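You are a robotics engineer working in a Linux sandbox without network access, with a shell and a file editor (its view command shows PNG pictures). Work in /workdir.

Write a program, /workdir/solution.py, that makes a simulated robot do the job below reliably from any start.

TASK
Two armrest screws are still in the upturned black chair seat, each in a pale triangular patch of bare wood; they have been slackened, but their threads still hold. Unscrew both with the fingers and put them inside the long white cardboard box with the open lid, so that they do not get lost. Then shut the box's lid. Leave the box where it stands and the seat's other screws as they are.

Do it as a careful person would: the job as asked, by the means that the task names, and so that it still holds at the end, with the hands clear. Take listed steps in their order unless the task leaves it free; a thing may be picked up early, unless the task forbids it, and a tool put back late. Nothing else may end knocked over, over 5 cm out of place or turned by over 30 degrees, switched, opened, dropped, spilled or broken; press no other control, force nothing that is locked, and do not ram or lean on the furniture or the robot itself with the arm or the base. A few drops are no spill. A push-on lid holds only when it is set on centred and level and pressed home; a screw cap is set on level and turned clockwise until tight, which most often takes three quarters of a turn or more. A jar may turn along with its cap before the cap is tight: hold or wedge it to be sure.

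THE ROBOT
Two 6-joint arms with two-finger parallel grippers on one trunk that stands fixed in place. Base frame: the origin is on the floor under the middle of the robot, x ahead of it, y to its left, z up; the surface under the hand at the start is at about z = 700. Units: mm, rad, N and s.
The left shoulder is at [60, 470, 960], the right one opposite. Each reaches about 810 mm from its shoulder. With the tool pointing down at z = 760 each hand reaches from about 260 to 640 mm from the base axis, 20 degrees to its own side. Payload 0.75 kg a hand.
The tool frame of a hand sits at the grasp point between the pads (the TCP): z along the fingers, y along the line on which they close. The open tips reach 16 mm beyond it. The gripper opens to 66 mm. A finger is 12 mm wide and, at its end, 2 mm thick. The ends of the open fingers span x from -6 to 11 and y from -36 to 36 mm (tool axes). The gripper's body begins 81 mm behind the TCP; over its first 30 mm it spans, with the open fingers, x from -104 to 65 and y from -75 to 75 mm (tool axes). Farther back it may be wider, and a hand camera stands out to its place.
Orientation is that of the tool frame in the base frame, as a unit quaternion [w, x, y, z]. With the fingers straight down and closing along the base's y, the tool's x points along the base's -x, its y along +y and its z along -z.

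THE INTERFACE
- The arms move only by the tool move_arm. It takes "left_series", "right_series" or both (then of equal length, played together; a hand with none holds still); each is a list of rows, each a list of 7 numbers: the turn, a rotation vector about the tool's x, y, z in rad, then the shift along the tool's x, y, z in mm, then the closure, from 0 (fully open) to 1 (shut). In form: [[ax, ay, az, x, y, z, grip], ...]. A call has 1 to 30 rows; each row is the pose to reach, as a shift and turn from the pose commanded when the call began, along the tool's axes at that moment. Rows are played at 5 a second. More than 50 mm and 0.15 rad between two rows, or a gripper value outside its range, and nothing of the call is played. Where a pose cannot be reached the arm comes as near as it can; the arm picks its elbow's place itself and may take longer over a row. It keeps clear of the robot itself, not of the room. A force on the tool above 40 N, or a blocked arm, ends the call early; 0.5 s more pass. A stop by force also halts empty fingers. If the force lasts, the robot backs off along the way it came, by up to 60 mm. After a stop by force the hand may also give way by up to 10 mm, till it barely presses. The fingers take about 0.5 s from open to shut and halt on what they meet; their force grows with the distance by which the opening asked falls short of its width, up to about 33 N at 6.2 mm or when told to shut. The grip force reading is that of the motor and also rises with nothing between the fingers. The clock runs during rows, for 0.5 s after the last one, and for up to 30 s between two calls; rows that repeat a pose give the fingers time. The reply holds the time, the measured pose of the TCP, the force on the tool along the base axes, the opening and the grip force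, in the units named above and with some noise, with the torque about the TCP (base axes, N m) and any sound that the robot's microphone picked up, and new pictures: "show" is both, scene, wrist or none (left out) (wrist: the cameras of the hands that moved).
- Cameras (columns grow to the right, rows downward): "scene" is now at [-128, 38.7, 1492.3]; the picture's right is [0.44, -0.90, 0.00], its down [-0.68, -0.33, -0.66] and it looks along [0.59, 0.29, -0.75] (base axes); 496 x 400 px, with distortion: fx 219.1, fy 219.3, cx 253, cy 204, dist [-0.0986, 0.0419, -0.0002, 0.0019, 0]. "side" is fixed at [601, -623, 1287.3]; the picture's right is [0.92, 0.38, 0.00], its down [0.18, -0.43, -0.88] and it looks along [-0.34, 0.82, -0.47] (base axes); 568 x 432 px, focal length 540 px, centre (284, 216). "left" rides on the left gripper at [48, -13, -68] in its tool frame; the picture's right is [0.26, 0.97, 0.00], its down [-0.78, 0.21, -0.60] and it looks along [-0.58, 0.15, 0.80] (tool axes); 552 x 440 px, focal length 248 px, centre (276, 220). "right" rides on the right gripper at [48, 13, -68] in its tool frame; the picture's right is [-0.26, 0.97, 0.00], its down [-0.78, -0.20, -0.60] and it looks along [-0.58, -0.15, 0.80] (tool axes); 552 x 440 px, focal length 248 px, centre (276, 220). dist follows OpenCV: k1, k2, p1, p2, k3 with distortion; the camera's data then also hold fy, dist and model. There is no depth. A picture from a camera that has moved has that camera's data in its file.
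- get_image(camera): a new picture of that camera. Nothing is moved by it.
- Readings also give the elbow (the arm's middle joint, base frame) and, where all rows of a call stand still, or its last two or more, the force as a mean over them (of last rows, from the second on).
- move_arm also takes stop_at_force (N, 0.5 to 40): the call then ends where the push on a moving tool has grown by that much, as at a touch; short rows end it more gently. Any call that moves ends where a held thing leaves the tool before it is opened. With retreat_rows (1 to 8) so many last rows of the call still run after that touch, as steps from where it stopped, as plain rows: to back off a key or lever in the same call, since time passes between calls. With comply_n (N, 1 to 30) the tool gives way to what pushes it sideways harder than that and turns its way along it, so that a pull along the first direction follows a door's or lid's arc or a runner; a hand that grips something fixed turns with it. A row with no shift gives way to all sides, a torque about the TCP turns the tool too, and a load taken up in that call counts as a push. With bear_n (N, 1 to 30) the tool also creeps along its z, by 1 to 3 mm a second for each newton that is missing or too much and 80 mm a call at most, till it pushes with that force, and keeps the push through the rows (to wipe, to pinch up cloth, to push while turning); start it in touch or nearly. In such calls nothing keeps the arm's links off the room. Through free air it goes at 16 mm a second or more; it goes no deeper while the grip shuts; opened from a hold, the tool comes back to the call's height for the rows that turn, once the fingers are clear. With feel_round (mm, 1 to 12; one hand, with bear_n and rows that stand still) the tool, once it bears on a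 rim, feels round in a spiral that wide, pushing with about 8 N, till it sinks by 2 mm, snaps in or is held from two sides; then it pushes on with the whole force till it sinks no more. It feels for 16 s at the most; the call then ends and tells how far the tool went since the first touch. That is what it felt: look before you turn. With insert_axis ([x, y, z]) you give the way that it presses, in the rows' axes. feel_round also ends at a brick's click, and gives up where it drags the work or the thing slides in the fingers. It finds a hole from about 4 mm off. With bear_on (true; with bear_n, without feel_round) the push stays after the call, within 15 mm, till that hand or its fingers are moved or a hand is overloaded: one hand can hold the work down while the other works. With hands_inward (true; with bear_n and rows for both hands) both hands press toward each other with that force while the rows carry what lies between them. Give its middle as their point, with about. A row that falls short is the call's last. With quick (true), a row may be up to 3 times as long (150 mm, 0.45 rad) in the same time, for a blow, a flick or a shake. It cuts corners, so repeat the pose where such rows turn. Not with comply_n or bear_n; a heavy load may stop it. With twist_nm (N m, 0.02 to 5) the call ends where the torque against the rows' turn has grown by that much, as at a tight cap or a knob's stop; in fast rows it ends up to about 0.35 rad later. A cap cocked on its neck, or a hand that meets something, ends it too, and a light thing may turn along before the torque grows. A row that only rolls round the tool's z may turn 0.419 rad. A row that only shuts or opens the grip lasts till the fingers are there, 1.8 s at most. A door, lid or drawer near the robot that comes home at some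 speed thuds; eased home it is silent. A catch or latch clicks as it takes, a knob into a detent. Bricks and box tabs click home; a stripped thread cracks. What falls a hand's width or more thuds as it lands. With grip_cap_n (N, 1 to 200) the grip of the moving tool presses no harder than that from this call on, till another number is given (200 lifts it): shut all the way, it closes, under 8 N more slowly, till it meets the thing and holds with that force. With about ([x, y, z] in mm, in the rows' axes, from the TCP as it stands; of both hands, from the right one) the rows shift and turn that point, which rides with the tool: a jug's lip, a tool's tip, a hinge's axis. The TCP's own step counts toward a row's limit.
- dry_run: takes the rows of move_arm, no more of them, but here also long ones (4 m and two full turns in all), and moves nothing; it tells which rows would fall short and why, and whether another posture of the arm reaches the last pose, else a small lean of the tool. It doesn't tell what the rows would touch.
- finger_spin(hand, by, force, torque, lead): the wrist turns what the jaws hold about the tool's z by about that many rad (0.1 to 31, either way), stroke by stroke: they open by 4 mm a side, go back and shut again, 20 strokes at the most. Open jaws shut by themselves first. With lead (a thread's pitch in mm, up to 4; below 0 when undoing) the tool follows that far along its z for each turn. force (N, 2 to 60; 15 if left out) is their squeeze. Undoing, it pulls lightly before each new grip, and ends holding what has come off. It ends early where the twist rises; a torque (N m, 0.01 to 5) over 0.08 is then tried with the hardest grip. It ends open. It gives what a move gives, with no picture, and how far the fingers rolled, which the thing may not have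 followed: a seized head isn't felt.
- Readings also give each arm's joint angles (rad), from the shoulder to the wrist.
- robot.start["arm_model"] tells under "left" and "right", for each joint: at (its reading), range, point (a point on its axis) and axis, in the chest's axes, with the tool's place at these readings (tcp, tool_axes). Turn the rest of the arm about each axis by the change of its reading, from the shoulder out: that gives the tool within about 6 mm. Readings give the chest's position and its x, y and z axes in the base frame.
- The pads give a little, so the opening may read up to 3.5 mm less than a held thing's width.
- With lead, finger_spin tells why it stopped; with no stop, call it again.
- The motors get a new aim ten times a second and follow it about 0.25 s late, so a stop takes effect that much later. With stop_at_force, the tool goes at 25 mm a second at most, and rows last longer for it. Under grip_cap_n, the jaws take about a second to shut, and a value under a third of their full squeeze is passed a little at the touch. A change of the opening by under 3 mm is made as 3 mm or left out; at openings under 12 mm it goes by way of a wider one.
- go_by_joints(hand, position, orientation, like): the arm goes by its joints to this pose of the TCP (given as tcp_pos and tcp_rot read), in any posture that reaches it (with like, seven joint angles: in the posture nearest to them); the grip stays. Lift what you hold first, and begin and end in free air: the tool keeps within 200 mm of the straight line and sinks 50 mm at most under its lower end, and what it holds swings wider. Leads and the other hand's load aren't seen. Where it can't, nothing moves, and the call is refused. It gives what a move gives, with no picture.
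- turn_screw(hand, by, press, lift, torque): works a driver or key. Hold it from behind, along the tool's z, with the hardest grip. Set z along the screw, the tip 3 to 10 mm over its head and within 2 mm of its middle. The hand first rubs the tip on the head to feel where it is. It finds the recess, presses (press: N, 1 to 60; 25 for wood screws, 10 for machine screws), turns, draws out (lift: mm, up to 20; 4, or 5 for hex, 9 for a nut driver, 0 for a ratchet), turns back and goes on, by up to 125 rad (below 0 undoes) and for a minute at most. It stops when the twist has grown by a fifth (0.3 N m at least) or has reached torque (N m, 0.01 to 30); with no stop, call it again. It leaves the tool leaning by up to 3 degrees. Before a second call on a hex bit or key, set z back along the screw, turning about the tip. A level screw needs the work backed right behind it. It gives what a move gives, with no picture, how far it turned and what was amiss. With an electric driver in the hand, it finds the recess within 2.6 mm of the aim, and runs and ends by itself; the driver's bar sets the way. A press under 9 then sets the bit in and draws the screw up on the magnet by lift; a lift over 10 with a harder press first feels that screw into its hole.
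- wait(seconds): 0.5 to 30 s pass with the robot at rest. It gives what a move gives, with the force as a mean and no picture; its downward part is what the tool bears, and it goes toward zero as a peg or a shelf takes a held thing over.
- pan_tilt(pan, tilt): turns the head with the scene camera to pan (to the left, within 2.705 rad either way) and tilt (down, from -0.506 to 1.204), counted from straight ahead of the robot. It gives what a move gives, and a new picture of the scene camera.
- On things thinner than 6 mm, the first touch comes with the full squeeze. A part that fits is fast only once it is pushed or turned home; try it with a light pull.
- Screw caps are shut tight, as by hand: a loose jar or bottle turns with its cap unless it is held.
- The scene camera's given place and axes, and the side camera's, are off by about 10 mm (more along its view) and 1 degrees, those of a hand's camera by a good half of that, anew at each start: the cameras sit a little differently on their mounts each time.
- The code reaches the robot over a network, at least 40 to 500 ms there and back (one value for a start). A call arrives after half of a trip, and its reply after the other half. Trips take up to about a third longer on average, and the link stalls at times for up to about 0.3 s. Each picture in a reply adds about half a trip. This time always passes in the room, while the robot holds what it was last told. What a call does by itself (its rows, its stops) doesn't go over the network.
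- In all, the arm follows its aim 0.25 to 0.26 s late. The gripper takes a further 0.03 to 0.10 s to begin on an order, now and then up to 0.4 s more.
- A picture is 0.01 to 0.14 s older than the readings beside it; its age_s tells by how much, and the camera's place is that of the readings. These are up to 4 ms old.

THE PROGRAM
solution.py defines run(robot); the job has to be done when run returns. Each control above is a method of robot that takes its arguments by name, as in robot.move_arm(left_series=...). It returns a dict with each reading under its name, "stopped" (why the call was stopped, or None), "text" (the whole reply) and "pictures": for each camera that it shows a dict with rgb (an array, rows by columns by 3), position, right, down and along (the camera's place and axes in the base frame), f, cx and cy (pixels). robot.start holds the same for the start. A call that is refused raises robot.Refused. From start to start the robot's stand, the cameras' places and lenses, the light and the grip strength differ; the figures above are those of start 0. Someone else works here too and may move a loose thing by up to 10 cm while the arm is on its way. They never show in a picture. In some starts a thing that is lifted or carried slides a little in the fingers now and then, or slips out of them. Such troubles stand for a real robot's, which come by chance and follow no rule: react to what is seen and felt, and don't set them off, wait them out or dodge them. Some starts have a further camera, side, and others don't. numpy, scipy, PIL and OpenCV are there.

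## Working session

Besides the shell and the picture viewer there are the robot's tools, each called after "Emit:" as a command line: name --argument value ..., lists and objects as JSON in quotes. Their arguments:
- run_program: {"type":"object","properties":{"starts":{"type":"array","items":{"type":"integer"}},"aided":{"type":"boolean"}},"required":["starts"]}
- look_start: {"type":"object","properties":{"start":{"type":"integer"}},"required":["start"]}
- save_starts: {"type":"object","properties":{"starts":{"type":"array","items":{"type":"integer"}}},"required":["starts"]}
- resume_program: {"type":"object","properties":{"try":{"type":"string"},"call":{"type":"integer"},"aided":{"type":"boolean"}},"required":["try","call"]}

Start 0 reads:
time_s: 0.0
left_tcp_pos: [348.0, 232.4, 1064.4]
left_tcp_rot: [-0.003, 0.001, 1.0, 0.004]
left_force: [0.1, 0.1, -0.4]
left_ft_torque: [-0.01, -0.03, 0.01]
left_grip_width: 65.9
left_finger_force: 0.1
left_joint angles: [0.689, 0.054, 0.0, 1.492, 0.0, 1.607, 0.688]
left_elbow: [118.1, 422.0, 1256.1]
right_tcp_pos: [269.3, -107.9, 1063.6]
right_tcp_rot: [-0.003, 0.0, 1.0, -0.004]
right_force: [-0.1, -0.6, 1.0]
right_ft_torque: [0.03, -0.01, -0.01]
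right_grip_width: 65.9
right_finger_force: 0.0
right_joint angles: [1.047, 0.211, 0.0, 1.283, 0.0, 1.658, 1.045]
right_elbow: [121.0, -364.9, 1241.1]
chest position: [0.1, -0.0, 959.9]
chest axes: [[1.0, -0.0002, 0.0], [0.0002, 1.0, 0.0], [0.0, 0.0, 1.0]]
head pan, tilt: [0.456, 0.852]
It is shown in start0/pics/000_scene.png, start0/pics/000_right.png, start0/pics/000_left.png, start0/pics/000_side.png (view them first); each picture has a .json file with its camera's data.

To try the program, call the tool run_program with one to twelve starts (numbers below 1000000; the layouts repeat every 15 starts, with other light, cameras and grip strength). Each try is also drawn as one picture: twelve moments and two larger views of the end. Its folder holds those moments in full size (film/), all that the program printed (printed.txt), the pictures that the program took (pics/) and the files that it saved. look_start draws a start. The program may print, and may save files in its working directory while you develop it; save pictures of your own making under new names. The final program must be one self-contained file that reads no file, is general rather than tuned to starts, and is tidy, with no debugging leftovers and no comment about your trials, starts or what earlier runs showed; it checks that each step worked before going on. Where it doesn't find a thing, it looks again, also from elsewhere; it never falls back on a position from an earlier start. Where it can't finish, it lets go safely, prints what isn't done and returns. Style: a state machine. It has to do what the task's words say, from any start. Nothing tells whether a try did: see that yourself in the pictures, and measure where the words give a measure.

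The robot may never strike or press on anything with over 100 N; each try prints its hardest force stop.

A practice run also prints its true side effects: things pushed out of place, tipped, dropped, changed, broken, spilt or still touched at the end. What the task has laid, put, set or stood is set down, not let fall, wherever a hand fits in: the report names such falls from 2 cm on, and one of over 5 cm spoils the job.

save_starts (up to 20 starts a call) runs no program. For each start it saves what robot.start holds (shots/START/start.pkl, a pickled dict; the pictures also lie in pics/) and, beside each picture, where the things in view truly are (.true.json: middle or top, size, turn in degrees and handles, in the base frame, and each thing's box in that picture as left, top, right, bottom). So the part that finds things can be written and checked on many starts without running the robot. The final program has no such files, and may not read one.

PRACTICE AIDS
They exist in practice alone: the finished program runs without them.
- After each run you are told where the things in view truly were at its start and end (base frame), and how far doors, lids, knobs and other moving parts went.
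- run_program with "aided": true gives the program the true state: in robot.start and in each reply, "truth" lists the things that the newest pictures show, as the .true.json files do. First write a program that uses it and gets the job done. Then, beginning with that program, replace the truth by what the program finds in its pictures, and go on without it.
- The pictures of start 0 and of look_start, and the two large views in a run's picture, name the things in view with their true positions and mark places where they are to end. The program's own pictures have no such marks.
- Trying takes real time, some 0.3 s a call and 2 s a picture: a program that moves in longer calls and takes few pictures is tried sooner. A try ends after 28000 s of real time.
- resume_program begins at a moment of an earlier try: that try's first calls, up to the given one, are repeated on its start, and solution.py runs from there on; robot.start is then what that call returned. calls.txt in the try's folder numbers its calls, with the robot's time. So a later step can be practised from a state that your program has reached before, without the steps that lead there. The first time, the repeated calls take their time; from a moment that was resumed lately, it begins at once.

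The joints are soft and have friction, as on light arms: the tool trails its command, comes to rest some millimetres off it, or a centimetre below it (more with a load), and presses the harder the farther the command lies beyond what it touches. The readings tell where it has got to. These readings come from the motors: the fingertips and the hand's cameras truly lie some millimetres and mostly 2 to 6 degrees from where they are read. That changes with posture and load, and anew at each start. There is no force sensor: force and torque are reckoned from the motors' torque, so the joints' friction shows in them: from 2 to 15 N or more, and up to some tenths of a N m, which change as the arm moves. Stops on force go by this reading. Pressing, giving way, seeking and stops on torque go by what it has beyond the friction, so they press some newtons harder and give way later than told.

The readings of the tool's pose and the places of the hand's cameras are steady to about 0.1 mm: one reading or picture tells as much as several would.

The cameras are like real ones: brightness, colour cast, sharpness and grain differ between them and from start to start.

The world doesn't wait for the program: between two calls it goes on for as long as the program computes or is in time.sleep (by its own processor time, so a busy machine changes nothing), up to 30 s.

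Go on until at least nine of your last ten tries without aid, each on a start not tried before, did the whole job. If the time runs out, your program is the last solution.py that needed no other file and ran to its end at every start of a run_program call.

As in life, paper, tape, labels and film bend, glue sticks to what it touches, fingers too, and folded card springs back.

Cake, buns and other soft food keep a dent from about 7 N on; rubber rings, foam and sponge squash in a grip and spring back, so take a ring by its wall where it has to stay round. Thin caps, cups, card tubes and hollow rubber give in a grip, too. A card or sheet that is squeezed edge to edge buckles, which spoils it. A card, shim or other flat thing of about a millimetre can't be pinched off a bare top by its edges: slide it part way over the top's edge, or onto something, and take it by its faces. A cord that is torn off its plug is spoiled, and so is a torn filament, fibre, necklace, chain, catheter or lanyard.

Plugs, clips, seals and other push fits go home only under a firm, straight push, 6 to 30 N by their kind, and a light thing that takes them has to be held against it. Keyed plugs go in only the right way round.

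```bash
cd /workdir; ls -laR . | head -50; cat start0/pics/*.json; nproc; python3 -c "import numpy, scipy, cv2, PIL; print(numpy.__version__, scipy.__version__, cv2.__version__)"; pip list 2>/dev/null
```

```text
.:
total 16
drwxr-xr-x  4 agent agent 4096 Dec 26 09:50 .
drwxr-xr-x 22 root  root  4096 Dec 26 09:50 ..
drwxr-xr-x  2 agent agent 4096 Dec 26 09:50 pics
drwxr-xr-x  3 agent agent 4096 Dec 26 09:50 start0

./pics:
total 8
drwxr-xr-x 2 agent agent 4096 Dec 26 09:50 .
drwxr-xr-x 4 agent agent 4096 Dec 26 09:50 ..

./start0:
total 12
drwxr-xr-x 3 agent agent 4096 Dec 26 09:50 .
drwxr-xr-x 4 agent agent 4096 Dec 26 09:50 ..
drwxr-xr-x 2 agent agent 4096 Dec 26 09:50 pics

./start0/pics:
total 1264
drwxr-xr-x 2 agent agent   4096 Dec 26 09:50 .
drwxr-xr-x 3 agent agent   4096 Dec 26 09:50 ..
-rw-r--r-- 1 agent agent    195 Jan  1  1970 000_left.json
-rw-r--r-- 1 agent agent 372242 Jan  1  1970 000_left.png
-rw-r--r-- 1 agent agent    197 Jan  1  1970 000_right.json
-rw-r--r-- 1 agent agent 322952 Jan  1  1970 000_right.png
-rw-r--r-- 1 agent agent    274 Jan  1  1970 000_scene.json
-rw-r--r-- 1 agent agent 260477 Jan  1  1970 000_scene.png
-rw-r--r-- 1 agent agent    194 Jan  1  1970 000_side.json
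-rw-r--r-- 1 agent agent 307963 Jan  1  1970 000_side.png
{"position": [301.1, 219.2, 1132.9], "right": [-0.2543, 0.9671, 0.0083], "down": [0.7807, 0.2002, 0.592], "along": [0.5709, 0.1571, -0.8058], "f": 248.4, "cx": 276.0, "cy": 220.0, "age_s": 0.032}{"position": [222.1, -94.6, 1132.2], "right": [0.2554, 0.9667, -0.011], "down": [0.7791, -0.1991, 0.5943], "along": [0.5724, -0.1604, -0.8042], "f": 248.4, "cx": 276.0, "cy": 220.0, "age_s": 0.042}{"position": [-128.0, 38.7, 1492.3], "right": [0.4398, -0.8981, 0.0], "down": [-0.6761, -0.331, -0.6583], "along": [0.5912, 0.2895, -0.7528], "f": 219.1, "cx": 253.0, "cy": 204.0, "fy": 219.3, "dist": [-0.0986, 0.0419, -0.0002, 0.0019, 0], "model": "radial", "age_s": 0.028}{"position": [601.0, -623.0, 1287.3], "right": [0.9231, 0.3845, 0.0], "down": [0.1798, -0.4317, -0.8839], "along": [-0.3398, 0.816, -0.4677], "f": 539.8, "cx": 284.0, "cy": 216.0, "age_s": 0.09}2
2.3.5 1.16.1 4.12.0
```

View /workdir/start0/pics/000_scene.png

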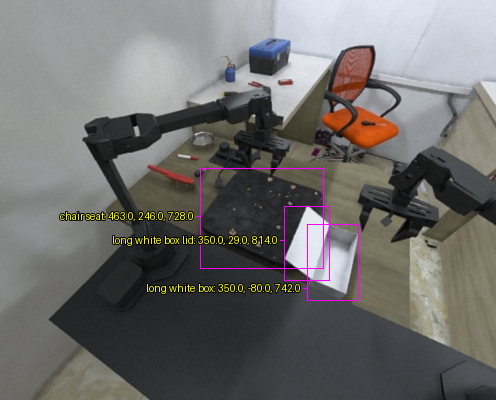

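View /workdir/start0/pics/000_right.png

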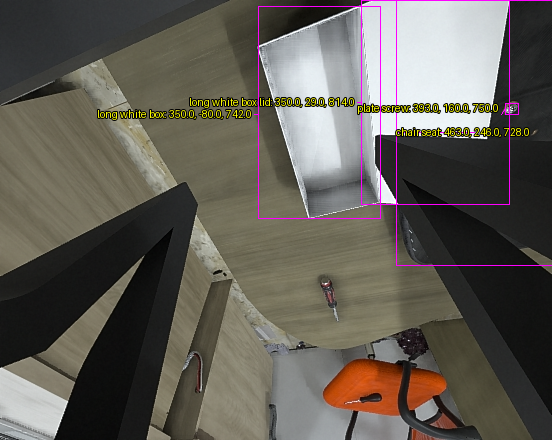

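View /workdir/start0/pics/000_left.png

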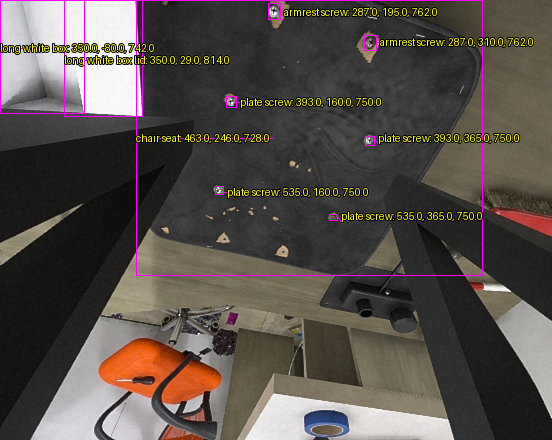

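View /workdir/start0/pics/000_side.png

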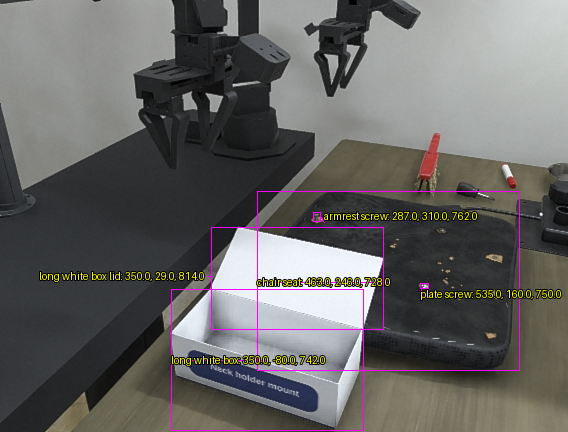

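Emit:
save_starts --starts '[0,1,2,3,4,5,6,7,8,9,10,11,12,13,14,15,16,17,18,19]'

```text
shots/0: start.pkl, pics/000_scene.true.json, pics/000_right.true.json, pics/000_left.true.json, pics/000_side.true.json
shots/1: start.pkl, pics/000_scene.true.json, pics/000_right.true.json, pics/000_left.true.json, pics/000_side.true.json
shots/2: start.pkl, pics/000_scene.true.json, pics/000_right.true.json, pics/000_left.true.json, pics/000_side.true.json
shots/3: start.pkl, pics/000_scene.true.json, pics/000_right.true.json, pics/000_left.true.json, pics/000_side.true.json
shots/4: start.pkl, pics/000_scene.true.json, pics/000_right.true.json, pics/000_left.true.json, pics/000_side.true.json
shots/5: start.pkl, pics/000_scene.true.json, pics/000_right.true.json, pics/000_left.true.json, pics/000_side.true.json
shots/6: start.pkl, pics/000_scene.true.json, pics/000_right.true.json, pics/000_left.true.json, pics/000_side.true.json
shots/7: start.pkl, pics/000_scene.true.json, pics/000_right.true.json, pics/000_left.true.json, pics/000_side.true.json
shots/8: start.pkl, pics/000_scene.true.json, pics/000_right.true.json, pics/000_left.true.json, pics/000_side.true.json
shots/9: start.pkl, pics/000_scene.true.json, pics/000_right.true.json, pics/000_left.true.json, pics/000_side.true.json
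shots/10: start.pkl, pics/000_scene.true.json, pics/000_right.true.json, pics/000_left.true.json, pics/000_side.true.json
shots/11: start.pkl, pics/000_scene.true.json, pics/000_right.true.json, pics/000_left.true.json, pics/000_side.true.json
shots/12: start.pkl, pics/000_scene.true.json, pics/000_right.true.json, pics/000_left.true.json, pics/000_side.true.json
shots/13: start.pkl, pics/000_scene.true.json, pics/000_right.true.json, pics/000_left.true.json, pics/000_side.true.json
shots/14: start.pkl, pics/000_scene.true.json, pics/000_right.true.json, pics/000_left.true.json, pics/000_side.true.json
shots/15: start.pkl, pics/000_scene.true.json, pics/000_right.true.json, pics/000_left.true.json, pics/000_side.true.json
shots/16: start.pkl, pics/000_scene.true.json, pics/000_right.true.json, pics/000_left.true.json, pics/000_side.true.json
shots/17: start.pkl, pics/000_scene.true.json, pics/000_right.true.json, pics/000_left.true.json, pics/000_side.true.json
shots/18: start.pkl, pics/000_scene.true.json, pics/000_right.true.json, pics/000_left.true.json, pics/000_side.true.json
shots/19: start.pkl, pics/000_scene.true.json, pics/000_right.true.json, pics/000_left.true.json, pics/000_side.true.json
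```

```bash
cd /workdir; ls shots/0 shots/0/pics; for f in shots/0/pics/*.true.json; do echo $f; cat $f; echo; done; python3 -c "
import pickle
d=pickle.load(open('shots/0/start.pkl','rb'))
for k,v in d.items():
    if k=='pictures':
        for c,p in v.items(): print(c,{a:(b if a!='rgb' else b.shape) for a,b in p.items()})
    else: print(k,repr(v))
"
```

```text
shots/0:
pics
start.pkl

shots/0/pics:
000_left.json
000_left.png
000_left.true.json
000_right.json
000_right.png
000_right.true.json
000_scene.json
000_scene.png
000_scene.true.json
000_side.json
000_side.png
000_side.true.json
shots/0/pics/000_left.true.json
{"time_s": 0.0, "things": [{"name": "chair seat", "centre": [463.0, 246.0, 728.0], "size": [468.0, 436.0, 56.0], "yaw": -90.0, "tilt": 0, "foot_top_z": [700.0, 756.0], "box": [136, 0, 482, 275]}, {"name": "long white box lid", "centre": [350.0, 29.0, 814.0], "handles": [[350.0, 79.0, 843.0]], "moves": "turns", "axis": [-1.0, 0.0, 0.0], "pivot": [350.0, -23.0, 784.0], "now": 150.0, "shut_open": [0.0, 150.0], "box": [64, 0, 142, 116]}, {"name": "armrest screw", "centre": [287.0, 195.0, 762.0], "size": [14.0, 13.0, 20.0], "yaw": -90.0, "tilt": 0, "foot_top_z": [752.0, 772.0], "box": [268, 3, 280, 19]}, {"name": "armrest screw", "centre": [287.0, 310.0, 762.0], "size": [13.0, 13.0, 20.0], "yaw": -90.0, "tilt": 0, "foot_top_z": [752.0, 772.0], "box": [364, 35, 376, 50]}, {"name": "plate screw", "centre": [393.0, 160.0, 750.0], "size": [14.0, 13.0, 20.0], "yaw": -90.0, "tilt": 0, "foot_top_z": [740.0, 760.0], "box": [226, 96, 236, 107]}, {"name": "plate screw", "centre": [393.0, 365.0, 750.0], "size": [13.0, 13.0, 20.0], "yaw": -90.0, "tilt": 0, "foot_top_z": [740.0, 760.0], "box": [365, 136, 374, 145]}, {"name": "long white box", "centre": [350.0, -80.0, 742.0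], "size": [250.0, 115.0, 84.0], "yaw": 0.0, "tilt": 0, "foot_top_z": [700.0, 784.0], "box": [0, 0, 84, 113]}, {"name": "plate screw", "centre": [535.0, 160.0, 750.0], "size": [14.0, 13.0, 20.0], "yaw": -90.0, "tilt": 0, "foot_top_z": [740.0, 760.0], "box": [215, 186, 223, 194]}, {"name": "plate screw", "centre": [535.0, 365.0, 750.0], "size": [14.0, 13.0, 20.0], "yaw": -90.0, "tilt": 0, "foot_top_z": [740.0, 760.0], "box": [329, 214, 337, 220]}]}
shots/0/pics/000_right.true.json
{"time_s": 0.0, "things": [{"name": "chair seat", "centre": [463.0, 246.0, 728.0], "size": [468.0, 436.0, 56.0], "yaw": -90.0, "tilt": 0, "foot_top_z": [700.0, 756.0], "box": [396, 0, 552, 265]}, {"name": "long white box lid", "centre": [350.0, 29.0, 814.0], "handles": [[350.0, 79.0, 843.0]], "moves": "turns", "axis": [-1.0, 0.0, 0.0], "pivot": [350.0, -23.0, 784.0], "now": 150.0, "shut_open": [0.0, 150.0], "box": [361, 0, 509, 204]}, {"name": "armrest screw", "centre": [287.0, 195.0, 762.0], "size": [14.0, 13.0, 20.0], "yaw": -90.0, "tilt": 0, "foot_top_z": [752.0, 772.0]}, {"name": "armrest screw", "centre": [287.0, 310.0, 762.0], "size": [13.0, 13.0, 20.0], "yaw": -90.0, "tilt": 0, "foot_top_z": [752.0, 772.0]}, {"name": "plate screw", "centre": [393.0, 160.0, 750.0], "size": [14.0, 13.0, 20.0], "yaw": -90.0, "tilt": 0, "foot_top_z": [740.0, 760.0], "box": [505, 103, 518, 114]}, {"name": "plate screw", "centre": [393.0, 365.0, 750.0], "size": [13.0, 13.0, 20.0], "yaw": -90.0, "tilt": 0, "foot_top_z": [740.0, 760.0]}, {"name": "long white box", "centre": [350.0, -80.0, 742.0], "size": [250.0, 115.0, 84.0], "yaw": 0.0, "tilt": 0, "foot_top_z": [700.0, 784.0], "box": [258, 6, 380, 218]}, {"name": "plate screw", "centre": [535.0, 160.0, 750.0], "size": [14.0, 13.0, 20.0], "yaw": -90.0, "tilt": 0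, "foot_top_z": [740.0, 760.0]}, {"name": "plate screw", "centre": [535.0, 365.0, 750.0], "size": [14.0, 13.0, 20.0], "yaw": -90.0, "tilt": 0, "foot_top_z": [740.0, 760.0]}]}
shots/0/pics/000_scene.true.json
{"time_s": 0.0, "things": [{"name": "chair seat", "centre": [463.0, 246.0, 728.0], "size": [468.0, 436.0, 56.0], "yaw": -90.0, "tilt": 0, "foot_top_z": [700.0, 756.0], "box": [200, 168, 323, 268]}, {"name": "long white box lid", "centre": [350.0, 29.0, 814.0], "handles": [[350.0, 79.0, 843.0]], "moves": "turns", "axis": [-1.0, 0.0, 0.0], "pivot": [350.0, -23.0, 784.0], "now": 150.0, "shut_open": [0.0, 150.0], "box": [284, 206, 329, 280]}, {"name": "armrest screw", "centre": [287.0, 195.0, 762.0], "size": [14.0, 13.0, 20.0], "yaw": -90.0, "tilt": 0, "foot_top_z": [752.0, 772.0]}, {"name": "armrest screw", "centre": [287.0, 310.0, 762.0], "size": [13.0, 13.0, 20.0], "yaw": -90.0, "tilt": 0, "foot_top_z": [752.0, 772.0]}, {"name": "plate screw", "centre": [393.0, 160.0, 750.0], "size": [14.0, 13.0, 20.0], "yaw": -90.0, "tilt": 0, "foot_top_z": [740.0, 760.0]}, {"name": "plate screw", "centre": [393.0, 365.0, 750.0], "size": [13.0, 13.0, 20.0], "yaw": -90.0, "tilt": 0, "foot_top_z": [740.0, 760.0]}, {"name": "long white box", "centre": [350.0, -80.0, 742.0], "size": [250.0, 115.0, 84.0], "yaw": 0.0, "tilt": 0, "foot_top_z": [700.0, 784.0], "box": [307, 224, 358, 300]}, {"name": "plate screw", "centre": [535.0, 160.0, 750.0], "size": [14.0, 13.0, 20.0], "yaw": -90.0, "tilt": 0, "foot_top_z": [740.0, 760.0]}, {"name": "plate screw", "centre": [535.0, 365.0, 750.0], "size": [14.0, 13.0, 20.0], "yaw": -90.0, "tilt": 0, "foot_top_z": [740.0, 760.0]}]}
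shots/0/pics/000_side.true.json
{"time_s": 0.0, "things": [{"name": "chair seat", "centre": [463.0, 246.0, 728.0], "size": [468.0, 436.0, 56.0], "yaw": -90.0, "tilt": 0, "foot_top_z": [700.0, 756.0], "box": [257, 191, 519, 370]}, {"name": "long white box lid", "centre": [350.0, 29.0, 814.0], "handles": [[350.0, 79.0, 843.0]], "moves": "turns", "axis": [-1.0, 0.0, 0.0], "pivot": [350.0, -23.0, 784.0], "now": 150.0, "shut_open": [0.0, 150.0], "box": [211, 227, 383, 329]}, {"name": "armrest screw", "centre": [287.0, 195.0, 762.0], "size": [14.0, 13.0, 20.0], "yaw": -90.0, "tilt": 0, "foot_top_z": [752.0, 772.0]}, {"name": "armrest screw", "centre": [287.0, 310.0, 762.0], "size": [13.0, 13.0, 20.0], "yaw": -90.0, "tilt": 0, "foot_top_z": [752.0, 772.0], "box": [313, 212, 320, 221]}, {"name": "plate screw", "centre": [393.0, 160.0, 750.0], "size": [14.0, 13.0, 20.0], "yaw": -90.0, "tilt": 0, "foot_top_z": [740.0, 760.0]}, {"name": "plate screw", "centre": [393.0, 365.0, 750.0], "size": [13.0, 13.0, 20.0], "yaw": -90.0, "tilt": 0, "foot_top_z": [740.0, 760.0]}, {"name": "long white box", "centre": [350.0, -80.0, 742.0], "size": [250.0, 115.0, 84.0], "yaw": 0.0, "tilt": 0, "foot_top_z": [700.0, 784.0], "box": [171, 289, 363, 430]}, {"name": "plate screw", "centre": [535.0, 160.0, 750.0], "size": [14.0, 13.0, 20.0], "yaw": -90.0, "tilt": 0, "foot_top_z": [740.0, 760.0], "box": [420, 283, 428, 288]}, {"name": "plate screw", "centre": [535.0, 365.0, 750.0], "size": [14.0, 13.0, 20.0], "yaw": -90.0, "tilt": 0, "foot_top_z": [740.0, 760.0]}]}
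stopped None
text 'time_s: 0.0\nleft_tcp_pos: [348.0, 232.4, 1064.4]\nleft_tcp_rot: [-0.003, 0.001, 1.0, 0.004]\nleft_force: [0.1, 0.1, -0.4]\nleft_ft_torque: [-0.01, -0.03, 0.01]\nleft_grip_width: 65.9\nleft_finger_force: 0.1\nleft_joint angles: [0.689, 0.054, 0.0, 1.492, 0.0, 1.607, 0.688]\nleft_elbow: [118.1, 422.0, 1256.1]\nright_tcp_pos: [269.3, -107.9, 1063.6]\nright_tcp_rot: [-0.003, 0.0, 1.0, -0.004]\nright_force: [-0.1, -0.6, 1.0]\nright_ft_torque: [0.03, -0.01, -0.01]\nright_grip_width: 65.9\nright_finger_force: 0.0\nright_joint angles: [1.047, 0.211, 0.0, 1.283, 0.0, 1.658, 1.045]\nright_elbow: [121.0, -364.9, 1241.1]\nchest position: [0.1, -0.0, 959.9]\nchest axes: [[1.0, -0.0002, 0.0], [0.0002, 1.0, 0.0], [0.0, 0.0, 1.0]]\nhead pan, tilt: [0.456, 0.852]'
time_s 0.0
left_tcp_pos [348.0, 232.4, 1064.4]
left_tcp_rot [-0.003, 0.001, 1.0, 0.004]
left_force [0.1, 0.1, -0.4]
left_ft_torque [-0.01, -0.03, 0.01]
left_grip_width 65.9
left_finger_force 0.1
left_joint angles [0.689, 0.054, 0.0, 1.492, 0.0, 1.607, 0.688]
left_elbow [118.1, 422.0, 1256.1]
right_tcp_pos [269.3, -107.9, 1063.6]
right_tcp_rot [-0.003, 0.0, 1.0, -0.004]
right_force [-0.1, -0.6, 1.0]
right_ft_torque [0.03, -0.01, -0.01]
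right_grip_width 65.9
right_finger_force 0.0
right_joint angles [1.047, 0.211, 0.0, 1.283, 0.0, 1.658, 1.045]
right_elbow [121.0, -364.9, 1241.1]
chest position [0.1, -0.0, 959.9]
chest axes [[1.0, -0.0002, 0.0], [0.0002, 1.0, 0.0], [0.0, 0.0, 1.0]]
head pan, tilt [0.456, 0.852]
scene {'position': array([-128. ,   38.7, 1492.3]), 'right': array([ 0.4398, -0.8981,  0.    ]), 'down': array([-0.6761, -0.331 , -0.6583]), 'along': array([ 0.5912,  0.2895, -0.7528]), 'f': 219.1, 'cx': 253.0, 'cy': 204.0, 'fy': 219.3, 'dist': array([-0.0986,  0.0419, -0.0002,  0.0019,  0.    ]), 'model': 'radial', 'age_s': 0.028, 'rgb': (400, 496, 3)}
right {'position': array([ 222.1,  -94.6, 1132.2]), 'right': array([ 0.2554,  0.9667, -0.011 ]), 'down': array([ 0.7791, -0.1991,  0.5943]), 'along': array([ 0.5724, -0.1604, -0.8042]), 'f': 248.4, 'cx': 276.0, 'cy': 220.0, 'age_s': 0.042, 'rgb': (440, 552, 3)}
left {'position': array([ 301.1,  219.2, 1132.9]), 'right': array([-0.2543,  0.9671,  0.0083]), 'down': array([0.7807, 0.2002, 0.592 ]), 'along': array([ 0.5709,  0.1571, -0.8058]), 'f': 248.4, 'cx': 276.0, 'cy': 220.0, 'age_s': 0.032, 'rgb': (440, 552, 3)}
side {'position': array([ 601. , -623. , 1287.3]), 'right': array([0.9231, 0.3845, 0.    ]), 'down': array([ 0.1798, -0.4317, -0.8839]), 'along': array([-0.3398,  0.816 , -0.4677]), 'f': 539.8, 'cx': 284.0, 'cy': 216.0, 'age_s': 0.09, 'rgb': (432, 568, 3)}
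arm_model {'left': {'at': [0.69028, 0.05323, 0.0, 1.49191, -0.0007, 1.60727, 0.68783], 'range': [[-3.05433, 3.05433], [-1.81514, 1.22173], [0.0, 0.0], [0.03491, 3.10669], [-3.05433, 3.05433], [-1.8326, 2.19911], [-3.05433, 3.05433]], 'point': [[60.0, 470.0, -48.0], [60.0, 470.0, 0.0], [60.0, 470.0, 0.0], [118.2, 422.0, 296.4], [272.3, 294.7, 301.5], [349.4, 231.0, 304.1], [348.6, 231.8, 199.3]], 'axis': [[0.0, 0.0, -1.0], [0.6367, 0.7711, 0.0], [0.0, 0.0, 0.0], [0.6367, 0.7711, 0.0], [-0.7708, 0.6365, -0.0255], [0.6367, 0.7711, 0.0007], [0.008, -0.0074, 0.9999]], 'slides': [False, False, False, False, False, False, False], 'tcp': [347.9, 232.5, 104.3], 'tool_axes': [[-1.0, 0.0016, 0.0072], [0.0016, 1.0, 0.0074], [-0.0072, 0.0074, -0.9999]]}, 'right': {'at': [1.0465, 0.21206, 0.0, 1.28299, 0.0007, 1.65736, 1.04475], 'range': [[-3.05433, 3.05433], [-1.81514, 1.22173], [0.0, 0.0], [0.03491, 3.10669], [-3.05433, 3.05433], [-1.8326, 2.19911], [-3.05433, 3.05433]], 'point': [[60.0, -470.0, -48.1], [60.0, -470.0, 0.0], [60.0, -470.0, 0.0], [120.7, -365.0, 280.8], [220.6, -192.3, 295.9], [270.5, -106.0, 303.5], [269.8, -106.9, 198.7]], 'axis': [[0.0, 0.0, 1.0], [-0.8657, 0.5005, 0.0], [0.0, 0.0, 0.0], [-0.8657, 0.5005, 0.0], [0.4991, 0.8632, 0.0757], [-0.8657, 0.5005, 0.0007], [-0.0061, -0.0091, -0.9999]], 'slides': [False, False, False, False, False, False, False], 'tcp': [269.3, -107.8, 103.7], 'tool_axes': [[-1.0, -0.001, 0.0053], [-0.001, 1.0, -0.0091], [-0.0053, -0.0091, -0.9999]]}}
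```

```bash
cd /workdir; cat > summ.py <<'E'
import pickle,json,sys,glob
import numpy as np
for s in map(int,sys.argv[1:]):
    d=pickle.load(open(f'shots/{s}/start.pkl','rb'))
    th={}
    for f in glob.glob(f'shots/{s}/pics/*.true.json'):
        for t in json.load(open(f))['things']:
            th[(t['name'],tuple(t['centre']))]=t
    print('==',s,list(d['pictures']),'L',d['left_tcp_pos'],'R',d['right_tcp_pos'],'head',d['head pan, tilt'],'chest',d['chest position'], d['arm_model']['left']['point'][1],d['arm_model']['right']['point'][1])
    for (n,c),t in sorted(th.items()):
        if n=='plate screw': continue
        print('   ',n,c,t.get('size',''),t.get('yaw',''),t.get('foot_top_z',''),{k:t[k] for k in ('axis','pivot','now','handles') if k in t})
E
python3 summ.py $(seq 0 19)
python3 -c "
from PIL import Image
for cam in ['scene','left','right']:
    ims=[Image.open(f'shots/{s}/pics/000_{cam}.png') for s in range(16)]
    w,h=ims[0].size
    M=Image.new('RGB',(w*4,h*4))
    for i,m in enumerate(ims): M.paste(m,((i%4)*w,(i//4)*h))
    M.save(f'm_{cam}.png')
"
```

```text
== 0 ['scene', 'right', 'left', 'side'] L [348.0, 232.4, 1064.4] R [269.3, -107.9, 1063.6] head [0.456, 0.852] chest [0.1, -0.0, 959.9] [60.0, 470.0, 0.0] [60.0, -470.0, 0.0]
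    armrest screw (287.0, 195.0, 762.0) [14.0, 13.0, 20.0] -90.0 [752.0, 772.0] {}
    armrest screw (287.0, 310.0, 762.0) [13.0, 13.0, 20.0] -90.0 [752.0, 772.0] {}
    chair seat (463.0, 246.0, 728.0) [468.0, 436.0, 56.0] -90.0 [700.0, 756.0] {}
    long white box (350.0, -80.0, 742.0) [250.0, 115.0, 84.0] 0.0 [700.0, 784.0] {}
    long white box lid (350.0, 29.0, 814.0)    {'axis': [-1.0, 0.0, 0.0], 'pivot': [350.0, -23.0, 784.0], 'now': 150.0, 'handles': [[350.0, 79.0, 843.0]]}
== 1 ['scene', 'right', 'left', 'side'] L [290.5, 203.2, 1109.6] R [351.1, -40.4, 989.8] head [0.311, 0.934] chest [0.0, 0.0, 959.9] [60.0, 470.0, 0.0] [60.0, -470.0, 0.0]
    armrest screw (337.0, 295.0, 762.0) [14.0, 13.0, 20.0] -90.0 [752.0, 772.0] {}
    armrest screw (337.0, 410.0, 762.0) [13.0, 13.0, 20.0] -90.0 [752.0, 772.0] {}
    chair seat (513.0, 346.0, 728.0) [468.0, 436.0, 56.0] -90.0 [700.0, 756.0] {}
    long white box (400.0, 20.0, 742.0) [250.0, 115.0, 84.0] 0.0 [700.0, 784.0] {}
    long white box lid (400.0, 129.0, 814.0)    {'axis': [-1.0, 0.0, 0.0], 'pivot': [400.0, 77.0, 784.0], 'now': 150.0, 'handles': [[400.0, 179.0, 843.0]]}
== 2 ['scene', 'right', 'left', 'side'] L [383.2, 296.5, 1068.3] R [349.5, -54.7, 989.6] head [0.232, 0.941] chest [-0.0, 0.1, 960.0] [60.0, 470.0, 0.0] [60.0, -470.0, 0.0]
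    armrest screw (337.0, 245.0, 762.0) [14.0, 13.0, 20.0] -90.0 [752.0, 772.0] {}
    armrest screw (337.0, 360.0, 762.0) [13.0, 13.0, 20.0] -90.0 [752.0, 772.0] {}
    chair seat (513.0, 296.0, 728.0) [468.0, 436.0, 56.0] -90.0 [700.0, 756.0] {}
    corner screw (350.0, 126.0, 750.0) [13.0, 14.0, 20.0] -90.0 [740.0, 760.0] {}
    long white box (400.0, -30.0, 742.0) [250.0, 115.0, 84.0] 0.0 [700.0, 784.0] {}
    long white box lid (400.0, 79.0, 814.0)    {'axis': [-1.0, 0.0, 0.0], 'pivot': [400.0, 27.0, 784.0], 'now': 150.0, 'handles': [[400.0, 129.0, 843.0]]}
== 3 ['scene', 'right', 'left', 'side'] L [348.7, 231.3, 1089.1] R [328.7, -131.6, 991.5] head [0.333, 0.927] chest [-0.2, 0.1, 960.2] [60.0, 470.0, 0.0] [60.0, -470.0, 0.0]
    armrest screw (287.0, 195.0, 762.0) [14.0, 13.0, 20.0] -90.0 [752.0, 772.0] {}
    armrest screw (287.0, 310.0, 762.0) [13.0, 13.0, 20.0] -90.0 [752.0, 772.0] {}
    chair seat (462.0, 246.0, 728.0) [468.0, 436.0, 56.0] -90.0 [700.0, 756.0] {}
    corner screw (300.0, 76.0, 750.0) [13.0, 14.0, 20.0] -90.0 [740.0, 760.0] {}
    long white box (350.0, -80.0, 742.0) [250.0, 115.0, 84.0] 0.0 [700.0, 784.0] {}
    long white box lid (350.0, 29.0, 814.0)    {'axis': [-1.0, 0.0, 0.0], 'pivot': [350.0, -22.0, 784.0], 'now': 150.0, 'handles': [[350.0, 79.0, 843.0]]}
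== 4 ['scene', 'right', 'left', 'side'] L [387.4, 388.6, 1095.7] R [353.0, -23.9, 989.1] head [0.536, 0.932] chest [-0.1, -0.0, 959.9] [60.0, 470.0, 0.0] [60.0, -470.0, 0.0]
    armrest screw (337.0, 295.0, 762.0) [14.0, 13.0, 20.0] -90.0 [752.0, 772.0] {}
    armrest screw (337.0, 410.0, 762.0) [13.0, 13.0, 20.0] -90.0 [752.0, 772.0] {}
    chair seat (512.0, 346.0, 728.0) [468.0, 436.0, 56.0] -90.0 [700.0, 756.0] {}
    long white box (400.0, 20.0, 742.0) [250.0, 115.0, 84.0] 0.0 [700.0, 784.0] {}
    long white box lid (400.0, 129.0, 814.0)    {'axis': [-1.0, 0.0, 0.0], 'pivot': [400.0, 78.0, 784.0], 'now': 150.0, 'handles': [[400.0, 179.0, 843.0]]}
== 5 ['scene', 'right', 'left', 'side'] L [355.3, 221.2, 1065.4] R [340.1, -96.0, 991.1] head [0.274, 0.913] chest [-0.1, -0.2, 960.0] [60.0, 470.0, 0.0] [60.0, -470.0, 0.0]
    armrest screw (337.0, 245.0, 762.0) [14.0, 13.0, 20.0] -90.0 [752.0, 772.0] {}
    armrest screw (337.0, 360.0, 762.0) [13.0, 13.0, 20.0] -90.0 [752.0, 772.0] {}
    chair seat (512.0, 296.0, 728.0) [468.0, 436.0, 56.0] -90.0 [700.0, 756.0] {}
    corner screw (350.0, 126.0, 750.0) [13.0, 14.0, 20.0] -90.0 [740.0, 760.0] {}
    long white box (400.0, -30.0, 742.0) [250.0, 115.0, 84.0] 0.0 [700.0, 784.0] {}
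    long white box lid (400.0, 79.0, 814.0)    {'axis': [-1.0, 0.0, 0.0], 'pivot': [400.0, 28.0, 784.0], 'now': 150.0, 'handles': [[400.0, 129.0, 843.0]]}
== 6 ['scene', 'right', 'left', 'side'] L [379.0, 176.0, 991.6] R [277.9, -82.6, 1077.3] head [0.232, 1.108] chest [0.1, 0.0, 960.0] [60.0, 470.0, 0.0] [60.0, -470.0, 0.0]
    armrest screw (287.0, 195.0, 762.0) [14.0, 13.0, 20.0] -90.0 [752.0, 772.0] {}
    armrest screw (287.0, 310.0, 762.0) [13.0, 13.0, 20.0] -90.0 [752.0, 772.0] {}
    chair seat (463.0, 246.0, 728.0) [468.0, 436.0, 56.0] -90.0 [700.0, 756.0] {}
    long white box (350.0, -80.0, 742.0) [250.0, 115.0, 84.0] 0.0 [700.0, 784.0] {}
    long white box lid (350.0, 29.0, 814.0)    {'axis': [-1.0, 0.0, 0.0], 'pivot': [350.0, -23.0, 784.0], 'now': 150.0, 'handles': [[350.0, 79.0, 843.0]]}
== 7 ['scene', 'right', 'left', 'side'] L [449.1, 397.9, 1061.8] R [354.0, -2.7, 988.9] head [0.335, 0.887] chest [0.1, 0.1, 960.0] [60.0, 470.0, 0.0] [60.0, -470.0, 0.0]
    armrest screw (337.0, 410.0, 762.0) [13.0, 13.0, 20.0] -90.0 [752.0, 772.0] {}
    chair seat (512.0, 346.0, 728.0) [468.0, 436.0, 56.0] -90.0 [700.0, 756.0] {}
    long white box (400.0, 20.0, 742.0) [250.0, 115.0, 84.0] 0.0 [700.0, 784.0] {}
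    long white box lid (400.0, 129.0, 814.0)    {'axis': [-1.0, 0.0, 0.0], 'pivot': [400.0, 78.0, 784.0], 'now': 150.0, 'handles': [[400.0, 179.0, 843.0]]}
== 8 ['scene', 'right', 'left', 'side'] L [336.2, 248.8, 1067.3] R [345.9, -73.7, 991.0] head [0.323, 0.922] chest [0.1, -0.2, 960.0] [60.0, 470.0, 0.0] [60.0, -470.0, 0.0]
    armrest screw (337.0, 245.0, 762.0) [14.0, 13.0, 20.0] -90.0 [752.0, 772.0] {}
    armrest screw (337.0, 360.0, 762.0) [13.0, 13.0, 20.0] -90.0 [752.0, 772.0] {}
    chair seat (512.0, 296.0, 728.0) [468.0, 436.0, 56.0] -90.0 [700.0, 756.0] {}
    corner screw (350.0, 126.0, 750.0) [13.0, 14.0, 20.0] -90.0 [740.0, 760.0] {}
    long white box (400.0, -30.0, 742.0) [250.0, 115.0, 84.0] 0.0 [700.0, 784.0] {}
    long white box lid (400.0, 79.0, 814.0)    {'axis': [-1.0, 0.0, 0.0], 'pivot': [400.0, 28.0, 784.0], 'now': 150.0, 'handles': [[400.0, 129.0, 843.0]]}
== 9 ['scene', 'right', 'left', 'side'] L [454.0, 396.7, 1051.0] R [288.7, -27.5, 1041.5] head [0.194, 1.028] chest [0.1, -0.1, 960.0] [60.0, 470.0, 0.0] [60.0, -470.0, 0.0]
    armrest screw (337.0, 295.0, 762.0) [14.0, 13.0, 20.0] -90.0 [752.0, 772.0] {}
    armrest screw (337.0, 410.0, 762.0) [13.0, 13.0, 20.0] -90.0 [752.0, 772.0] {}
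    chair seat (513.0, 346.0, 728.0) [468.0, 436.0, 56.0] -90.0 [700.0, 756.0] {}
    long white box (400.0, 20.0, 742.0) [250.0, 115.0, 84.0] 0.0 [700.0, 784.0] {}
    long white box lid (400.0, 129.0, 814.0)    {'axis': [-1.0, 0.0, 0.0], 'pivot': [400.0, 77.0, 784.0], 'now': 150.0, 'handles': [[400.0, 179.0, 843.0]]}
    tilt lock lever (616.0, 644.0, 721.0)    {'axis': [-1.0, 0.0, 0.0], 'now': 0.0, 'handles': [[583.0, 634.0, 721.0]]}
== 10 ['scene', 'right', 'left', 'side'] L [330.3, 257.4, 1122.0] R [350.0, -49.1, 990.0] head [0.414, 0.962] chest [0.1, 0.2, 960.1] [60.0, 470.0, 0.0] [60.0, -470.0, 0.0]
    armrest screw (337.0, 245.0, 762.0) [14.0, 13.0, 20.0] -90.0 [752.0, 772.0] {}
    armrest screw (337.0, 360.0, 762.0) [13.0, 13.0, 20.0] -90.0 [752.0, 772.0] {}
    chair seat (513.0, 296.0, 728.0) [468.0, 436.0, 56.0] -90.0 [700.0, 756.0] {}
    corner screw (350.0, 126.0, 750.0) [13.0, 14.0, 20.0] -90.0 [740.0, 760.0] {}
    long white box (400.0, -30.0, 742.0) [250.0, 115.0, 84.0] 0.0 [700.0, 784.0] {}
    long white box lid (400.0, 79.0, 814.0)    {'axis': [-1.0, 0.0, 0.0], 'pivot': [400.0, 27.0, 784.0], 'now': 150.0, 'handles': [[400.0, 129.0, 843.0]]}
== 11 ['scene', 'right', 'left', 'side'] L [359.9, 279.0, 1036.4] R [338.0, -103.3, 991.5] head [0.201, 0.805] chest [-0.3, 0.1, 959.9] [60.0, 470.0, 0.0] [60.0, -470.0, 0.0]
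    armrest screw (337.0, 245.0, 762.0) [14.0, 13.0, 20.0] -90.0 [752.0, 772.0] {}
    armrest screw (337.0, 360.0, 762.0) [13.0, 13.0, 20.0] -90.0 [752.0, 772.0] {}
    chair seat (512.0, 296.0, 728.0) [468.0, 436.0, 56.0] -90.0 [700.0, 756.0] {}
    corner screw (350.0, 126.0, 750.0) [13.0, 14.0, 20.0] -90.0 [740.0, 760.0] {}
    long white box (400.0, -30.0, 742.0) [250.0, 115.0, 84.0] 0.0 [700.0, 784.0] {}
    long white box lid (400.0, 79.0, 814.0)    {'axis': [-1.0, 0.0, 0.0], 'pivot': [400.0, 28.0, 784.0], 'now': 150.0, 'handles': [[400.0, 129.0, 843.0]]}
== 12 ['scene', 'right', 'left', 'side'] L [364.6, 206.1, 1050.3] R [339.5, -99.3, 990.9] head [0.564, 0.805] chest [0.1, -0.1, 959.9] [60.0, 470.0, 0.0] [60.0, -470.0, 0.0]
    armrest screw (337.0, 245.0, 762.0) [14.0, 13.0, 20.0] -90.0 [752.0, 772.0] {}
    armrest screw (337.0, 360.0, 762.0) [13.0, 13.0, 20.0] -90.0 [752.0, 772.0] {}
    chair seat (512.0, 296.0, 728.0) [468.0, 436.0, 56.0] -90.0 [700.0, 756.0] {}
    corner screw (350.0, 126.0, 750.0) [13.0, 14.0, 20.0] -90.0 [740.0, 760.0] {}
    long white box (400.0, -30.0, 742.0) [250.0, 115.0, 84.0] 0.0 [700.0, 784.0] {}
    long white box lid (400.0, 79.0, 814.0)    {'axis': [-1.0, 0.0, 0.0], 'pivot': [400.0, 28.0, 784.0], 'now': 150.0, 'handles': [[400.0, 129.0, 843.0]]}
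== 13 ['scene', 'right', 'left', 'side'] L [342.1, 241.0, 1085.3] R [351.7, -39.0, 1015.8] head [0.239, 0.838] chest [-0.3, -0.1, 959.9] [60.0, 470.0, 0.0] [60.0, -470.0, 0.0]
    armrest screw (337.0, 245.0, 762.0) [14.0, 13.0, 20.0] -90.0 [752.0, 772.0] {}
    armrest screw (337.0, 360.0, 762.0) [13.0, 13.0, 20.0] -90.0 [752.0, 772.0] {}
    chair seat (512.0, 296.0, 728.0) [468.0, 436.0, 56.0] -90.0 [700.0, 756.0] {}
    corner screw (350.0, 126.0, 750.0) [13.0, 14.0, 20.0] -90.0 [740.0, 760.0] {}
    long white box (400.0, -30.0, 742.0) [250.0, 115.0, 84.0] 0.0 [700.0, 784.0] {}
    long white box lid (400.0, 79.0, 814.0)    {'axis': [-1.0, 0.0, 0.0], 'pivot': [400.0, 28.0, 784.0], 'now': 150.0, 'handles': [[400.0, 129.0, 843.0]]}
== 14 ['scene', 'right', 'left', 'side'] L [302.8, 184.3, 1085.0] R [347.4, -66.5, 1011.6] head [0.428, 0.826] chest [0.0, 0.0, 960.0] [60.0, 470.0, 0.0] [60.0, -470.0, 0.0]
    armrest screw (337.0, 245.0, 762.0) [14.0, 13.0, 20.0] -90.0 [752.0, 772.0] {}
    armrest screw (337.0, 360.0, 762.0) [13.0, 13.0, 20.0] -90.0 [752.0, 772.0] {}
    chair seat (512.0, 296.0, 728.0) [468.0, 436.0, 56.0] -90.0 [700.0, 756.0] {}
    corner screw (350.0, 126.0, 750.0) [13.0, 14.0, 20.0] -90.0 [740.0, 760.0] {}
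    long white box (400.0, -30.0, 742.0) [250.0, 115.0, 84.0] 0.0 [700.0, 784.0] {}
    long white box lid (400.0, 79.0, 814.0)    {'axis': [-1.0, 0.0, 0.0], 'pivot': [400.0, 28.0, 784.0], 'now': 150.0, 'handles': [[400.0, 129.0, 843.0]]}
== 15 ['scene', 'right', 'left', 'side'] L [264.1, 120.2, 1090.4] R [281.5, -69.0, 1046.6] head [0.469, 0.997] chest [-0.1, -0.0, 959.9] [60.0, 470.0, 0.0] [60.0, -470.0, 0.0]
    armrest screw (287.0, 195.0, 762.0) [14.0, 13.0, 20.0] -90.0 [752.0, 772.0] {}
    armrest screw (287.0, 310.0, 762.0) [13.0, 13.0, 20.0] -90.0 [752.0, 772.0] {}
    chair seat (463.0, 246.0, 728.0) [468.0, 436.0, 56.0] -90.0 [700.0, 756.0] {}
    corner screw (300.0, 76.0, 750.0) [13.0, 14.0, 20.0] -90.0 [740.0, 760.0] {}
    long white box (350.0, -80.0, 742.0) [250.0, 115.0, 84.0] 0.0 [700.0, 784.0] {}
    long white box lid (350.0, 29.0, 814.0)    {'axis': [-1.0, 0.0, 0.0], 'pivot': [350.0, -23.0, 784.0], 'now': 150.0, 'handles': [[350.0, 79.0, 843.0]]}
== 16 ['scene', 'right', 'left', 'side'] L [430.4, 416.1, 1063.9] R [349.4, -53.7, 989.7] head [0.466, 0.984] chest [0.0, 0.1, 959.9] [60.0, 470.0, 0.0] [60.0, -470.0, 0.0]
    armrest screw (337.0, 295.0, 762.0) [14.0, 13.0, 20.0] -90.0 [752.0, 772.0] {}
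    armrest screw (337.0, 410.0, 762.0) [13.0, 13.0, 20.0] -90.0 [752.0, 772.0] {}
    chair seat (513.0, 346.0, 728.0) [468.0, 436.0, 56.0] -90.0 [700.0, 756.0] {}
    long white box (400.0, 20.0, 742.0) [250.0, 115.0, 84.0] 0.0 [700.0, 784.0] {}
    long white box lid (400.0, 129.0, 814.0)    {'axis': [-1.0, 0.0, 0.0], 'pivot': [400.0, 77.0, 784.0], 'now': 150.0, 'handles': [[400.0, 179.0, 843.0]]}
== 17 ['scene', 'right', 'left', 'side'] L [392.8, 214.5, 1026.6] R [276.7, -86.2, 1065.8] head [0.302, 0.815] chest [-0.2, 0.0, 960.0] [60.0, 470.0, 0.0] [60.0, -470.0, 0.0]
    armrest screw (337.0, 245.0, 762.0) [14.0, 13.0, 20.0] -90.0 [752.0, 772.0] {}
    armrest screw (337.0, 360.0, 762.0) [13.0, 13.0, 20.0] -90.0 [752.0, 772.0] {}
    chair seat (513.0, 296.0, 728.0) [468.0, 436.0, 56.0] -90.0 [700.0, 756.0] {}
    corner screw (350.0, 126.0, 750.0) [13.0, 14.0, 20.0] -90.0 [740.0, 760.0] {}
    long white box (400.0, -30.0, 742.0) [250.0, 115.0, 84.0] 0.0 [700.0, 784.0] {}
    long white box lid (400.0, 79.0, 814.0)    {'axis': [-1.0, 0.0, 0.0], 'pivot': [400.0, 27.0, 784.0], 'now': 150.0, 'handles': [[400.0, 129.0, 843.0]]}
== 18 ['scene', 'right', 'left', 'side'] L [389.7, 265.8, 1047.0] R [332.8, -121.8, 1043.4] head [0.14, 0.925] chest [0.0, -0.1, 960.2] [60.0, 470.0, 0.0] [60.0, -470.0, 0.0]
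    chair seat (463.0, 246.0, 728.0) [468.0, 436.0, 56.0] -90.0 [700.0, 756.0] {}
    long white box (350.0, -80.0, 742.0) [250.0, 115.0, 84.0] 0.0 [700.0, 784.0] {}
    long white box lid (350.0, 29.0, 814.0)    {'axis': [-1.0, 0.0, 0.0], 'pivot': [350.0, -23.0, 784.0], 'now': 150.0, 'handles': [[350.0, 79.0, 843.0]]}
== 19 ['scene', 'right', 'left', 'side'] L [315.1, 313.8, 1064.2] R [346.9, -70.8, 990.1] head [0.394, 1.03] chest [-0.1, 0.2, 960.0] [60.0, 470.0, 0.0] [60.0, -470.0, 0.0]
    armrest screw (337.0, 295.0, 762.0) [14.0, 13.0, 20.0] -90.0 [752.0, 772.0] {}
    armrest screw (337.0, 410.0, 762.0) [13.0, 13.0, 20.0] -90.0 [752.0, 772.0] {}
    chair seat (513.0, 346.0, 728.0) [468.0, 436.0, 56.0] -90.0 [700.0, 756.0] {}
    corner screw (350.0, 176.0, 750.0) [13.0, 14.0, 20.0] -90.0 [740.0, 760.0] {}
    long white box (400.0, 20.0, 742.0) [250.0, 115.0, 84.0] 0.0 [700.0, 784.0] {}
    long white box lid (400.0, 129.0, 814.0)    {'axis': [-1.0, 0.0, 0.0], 'pivot': [400.0, 77.0, 784.0], 'now': 150.0, 'handles': [[400.0, 179.0, 843.0]]}
```

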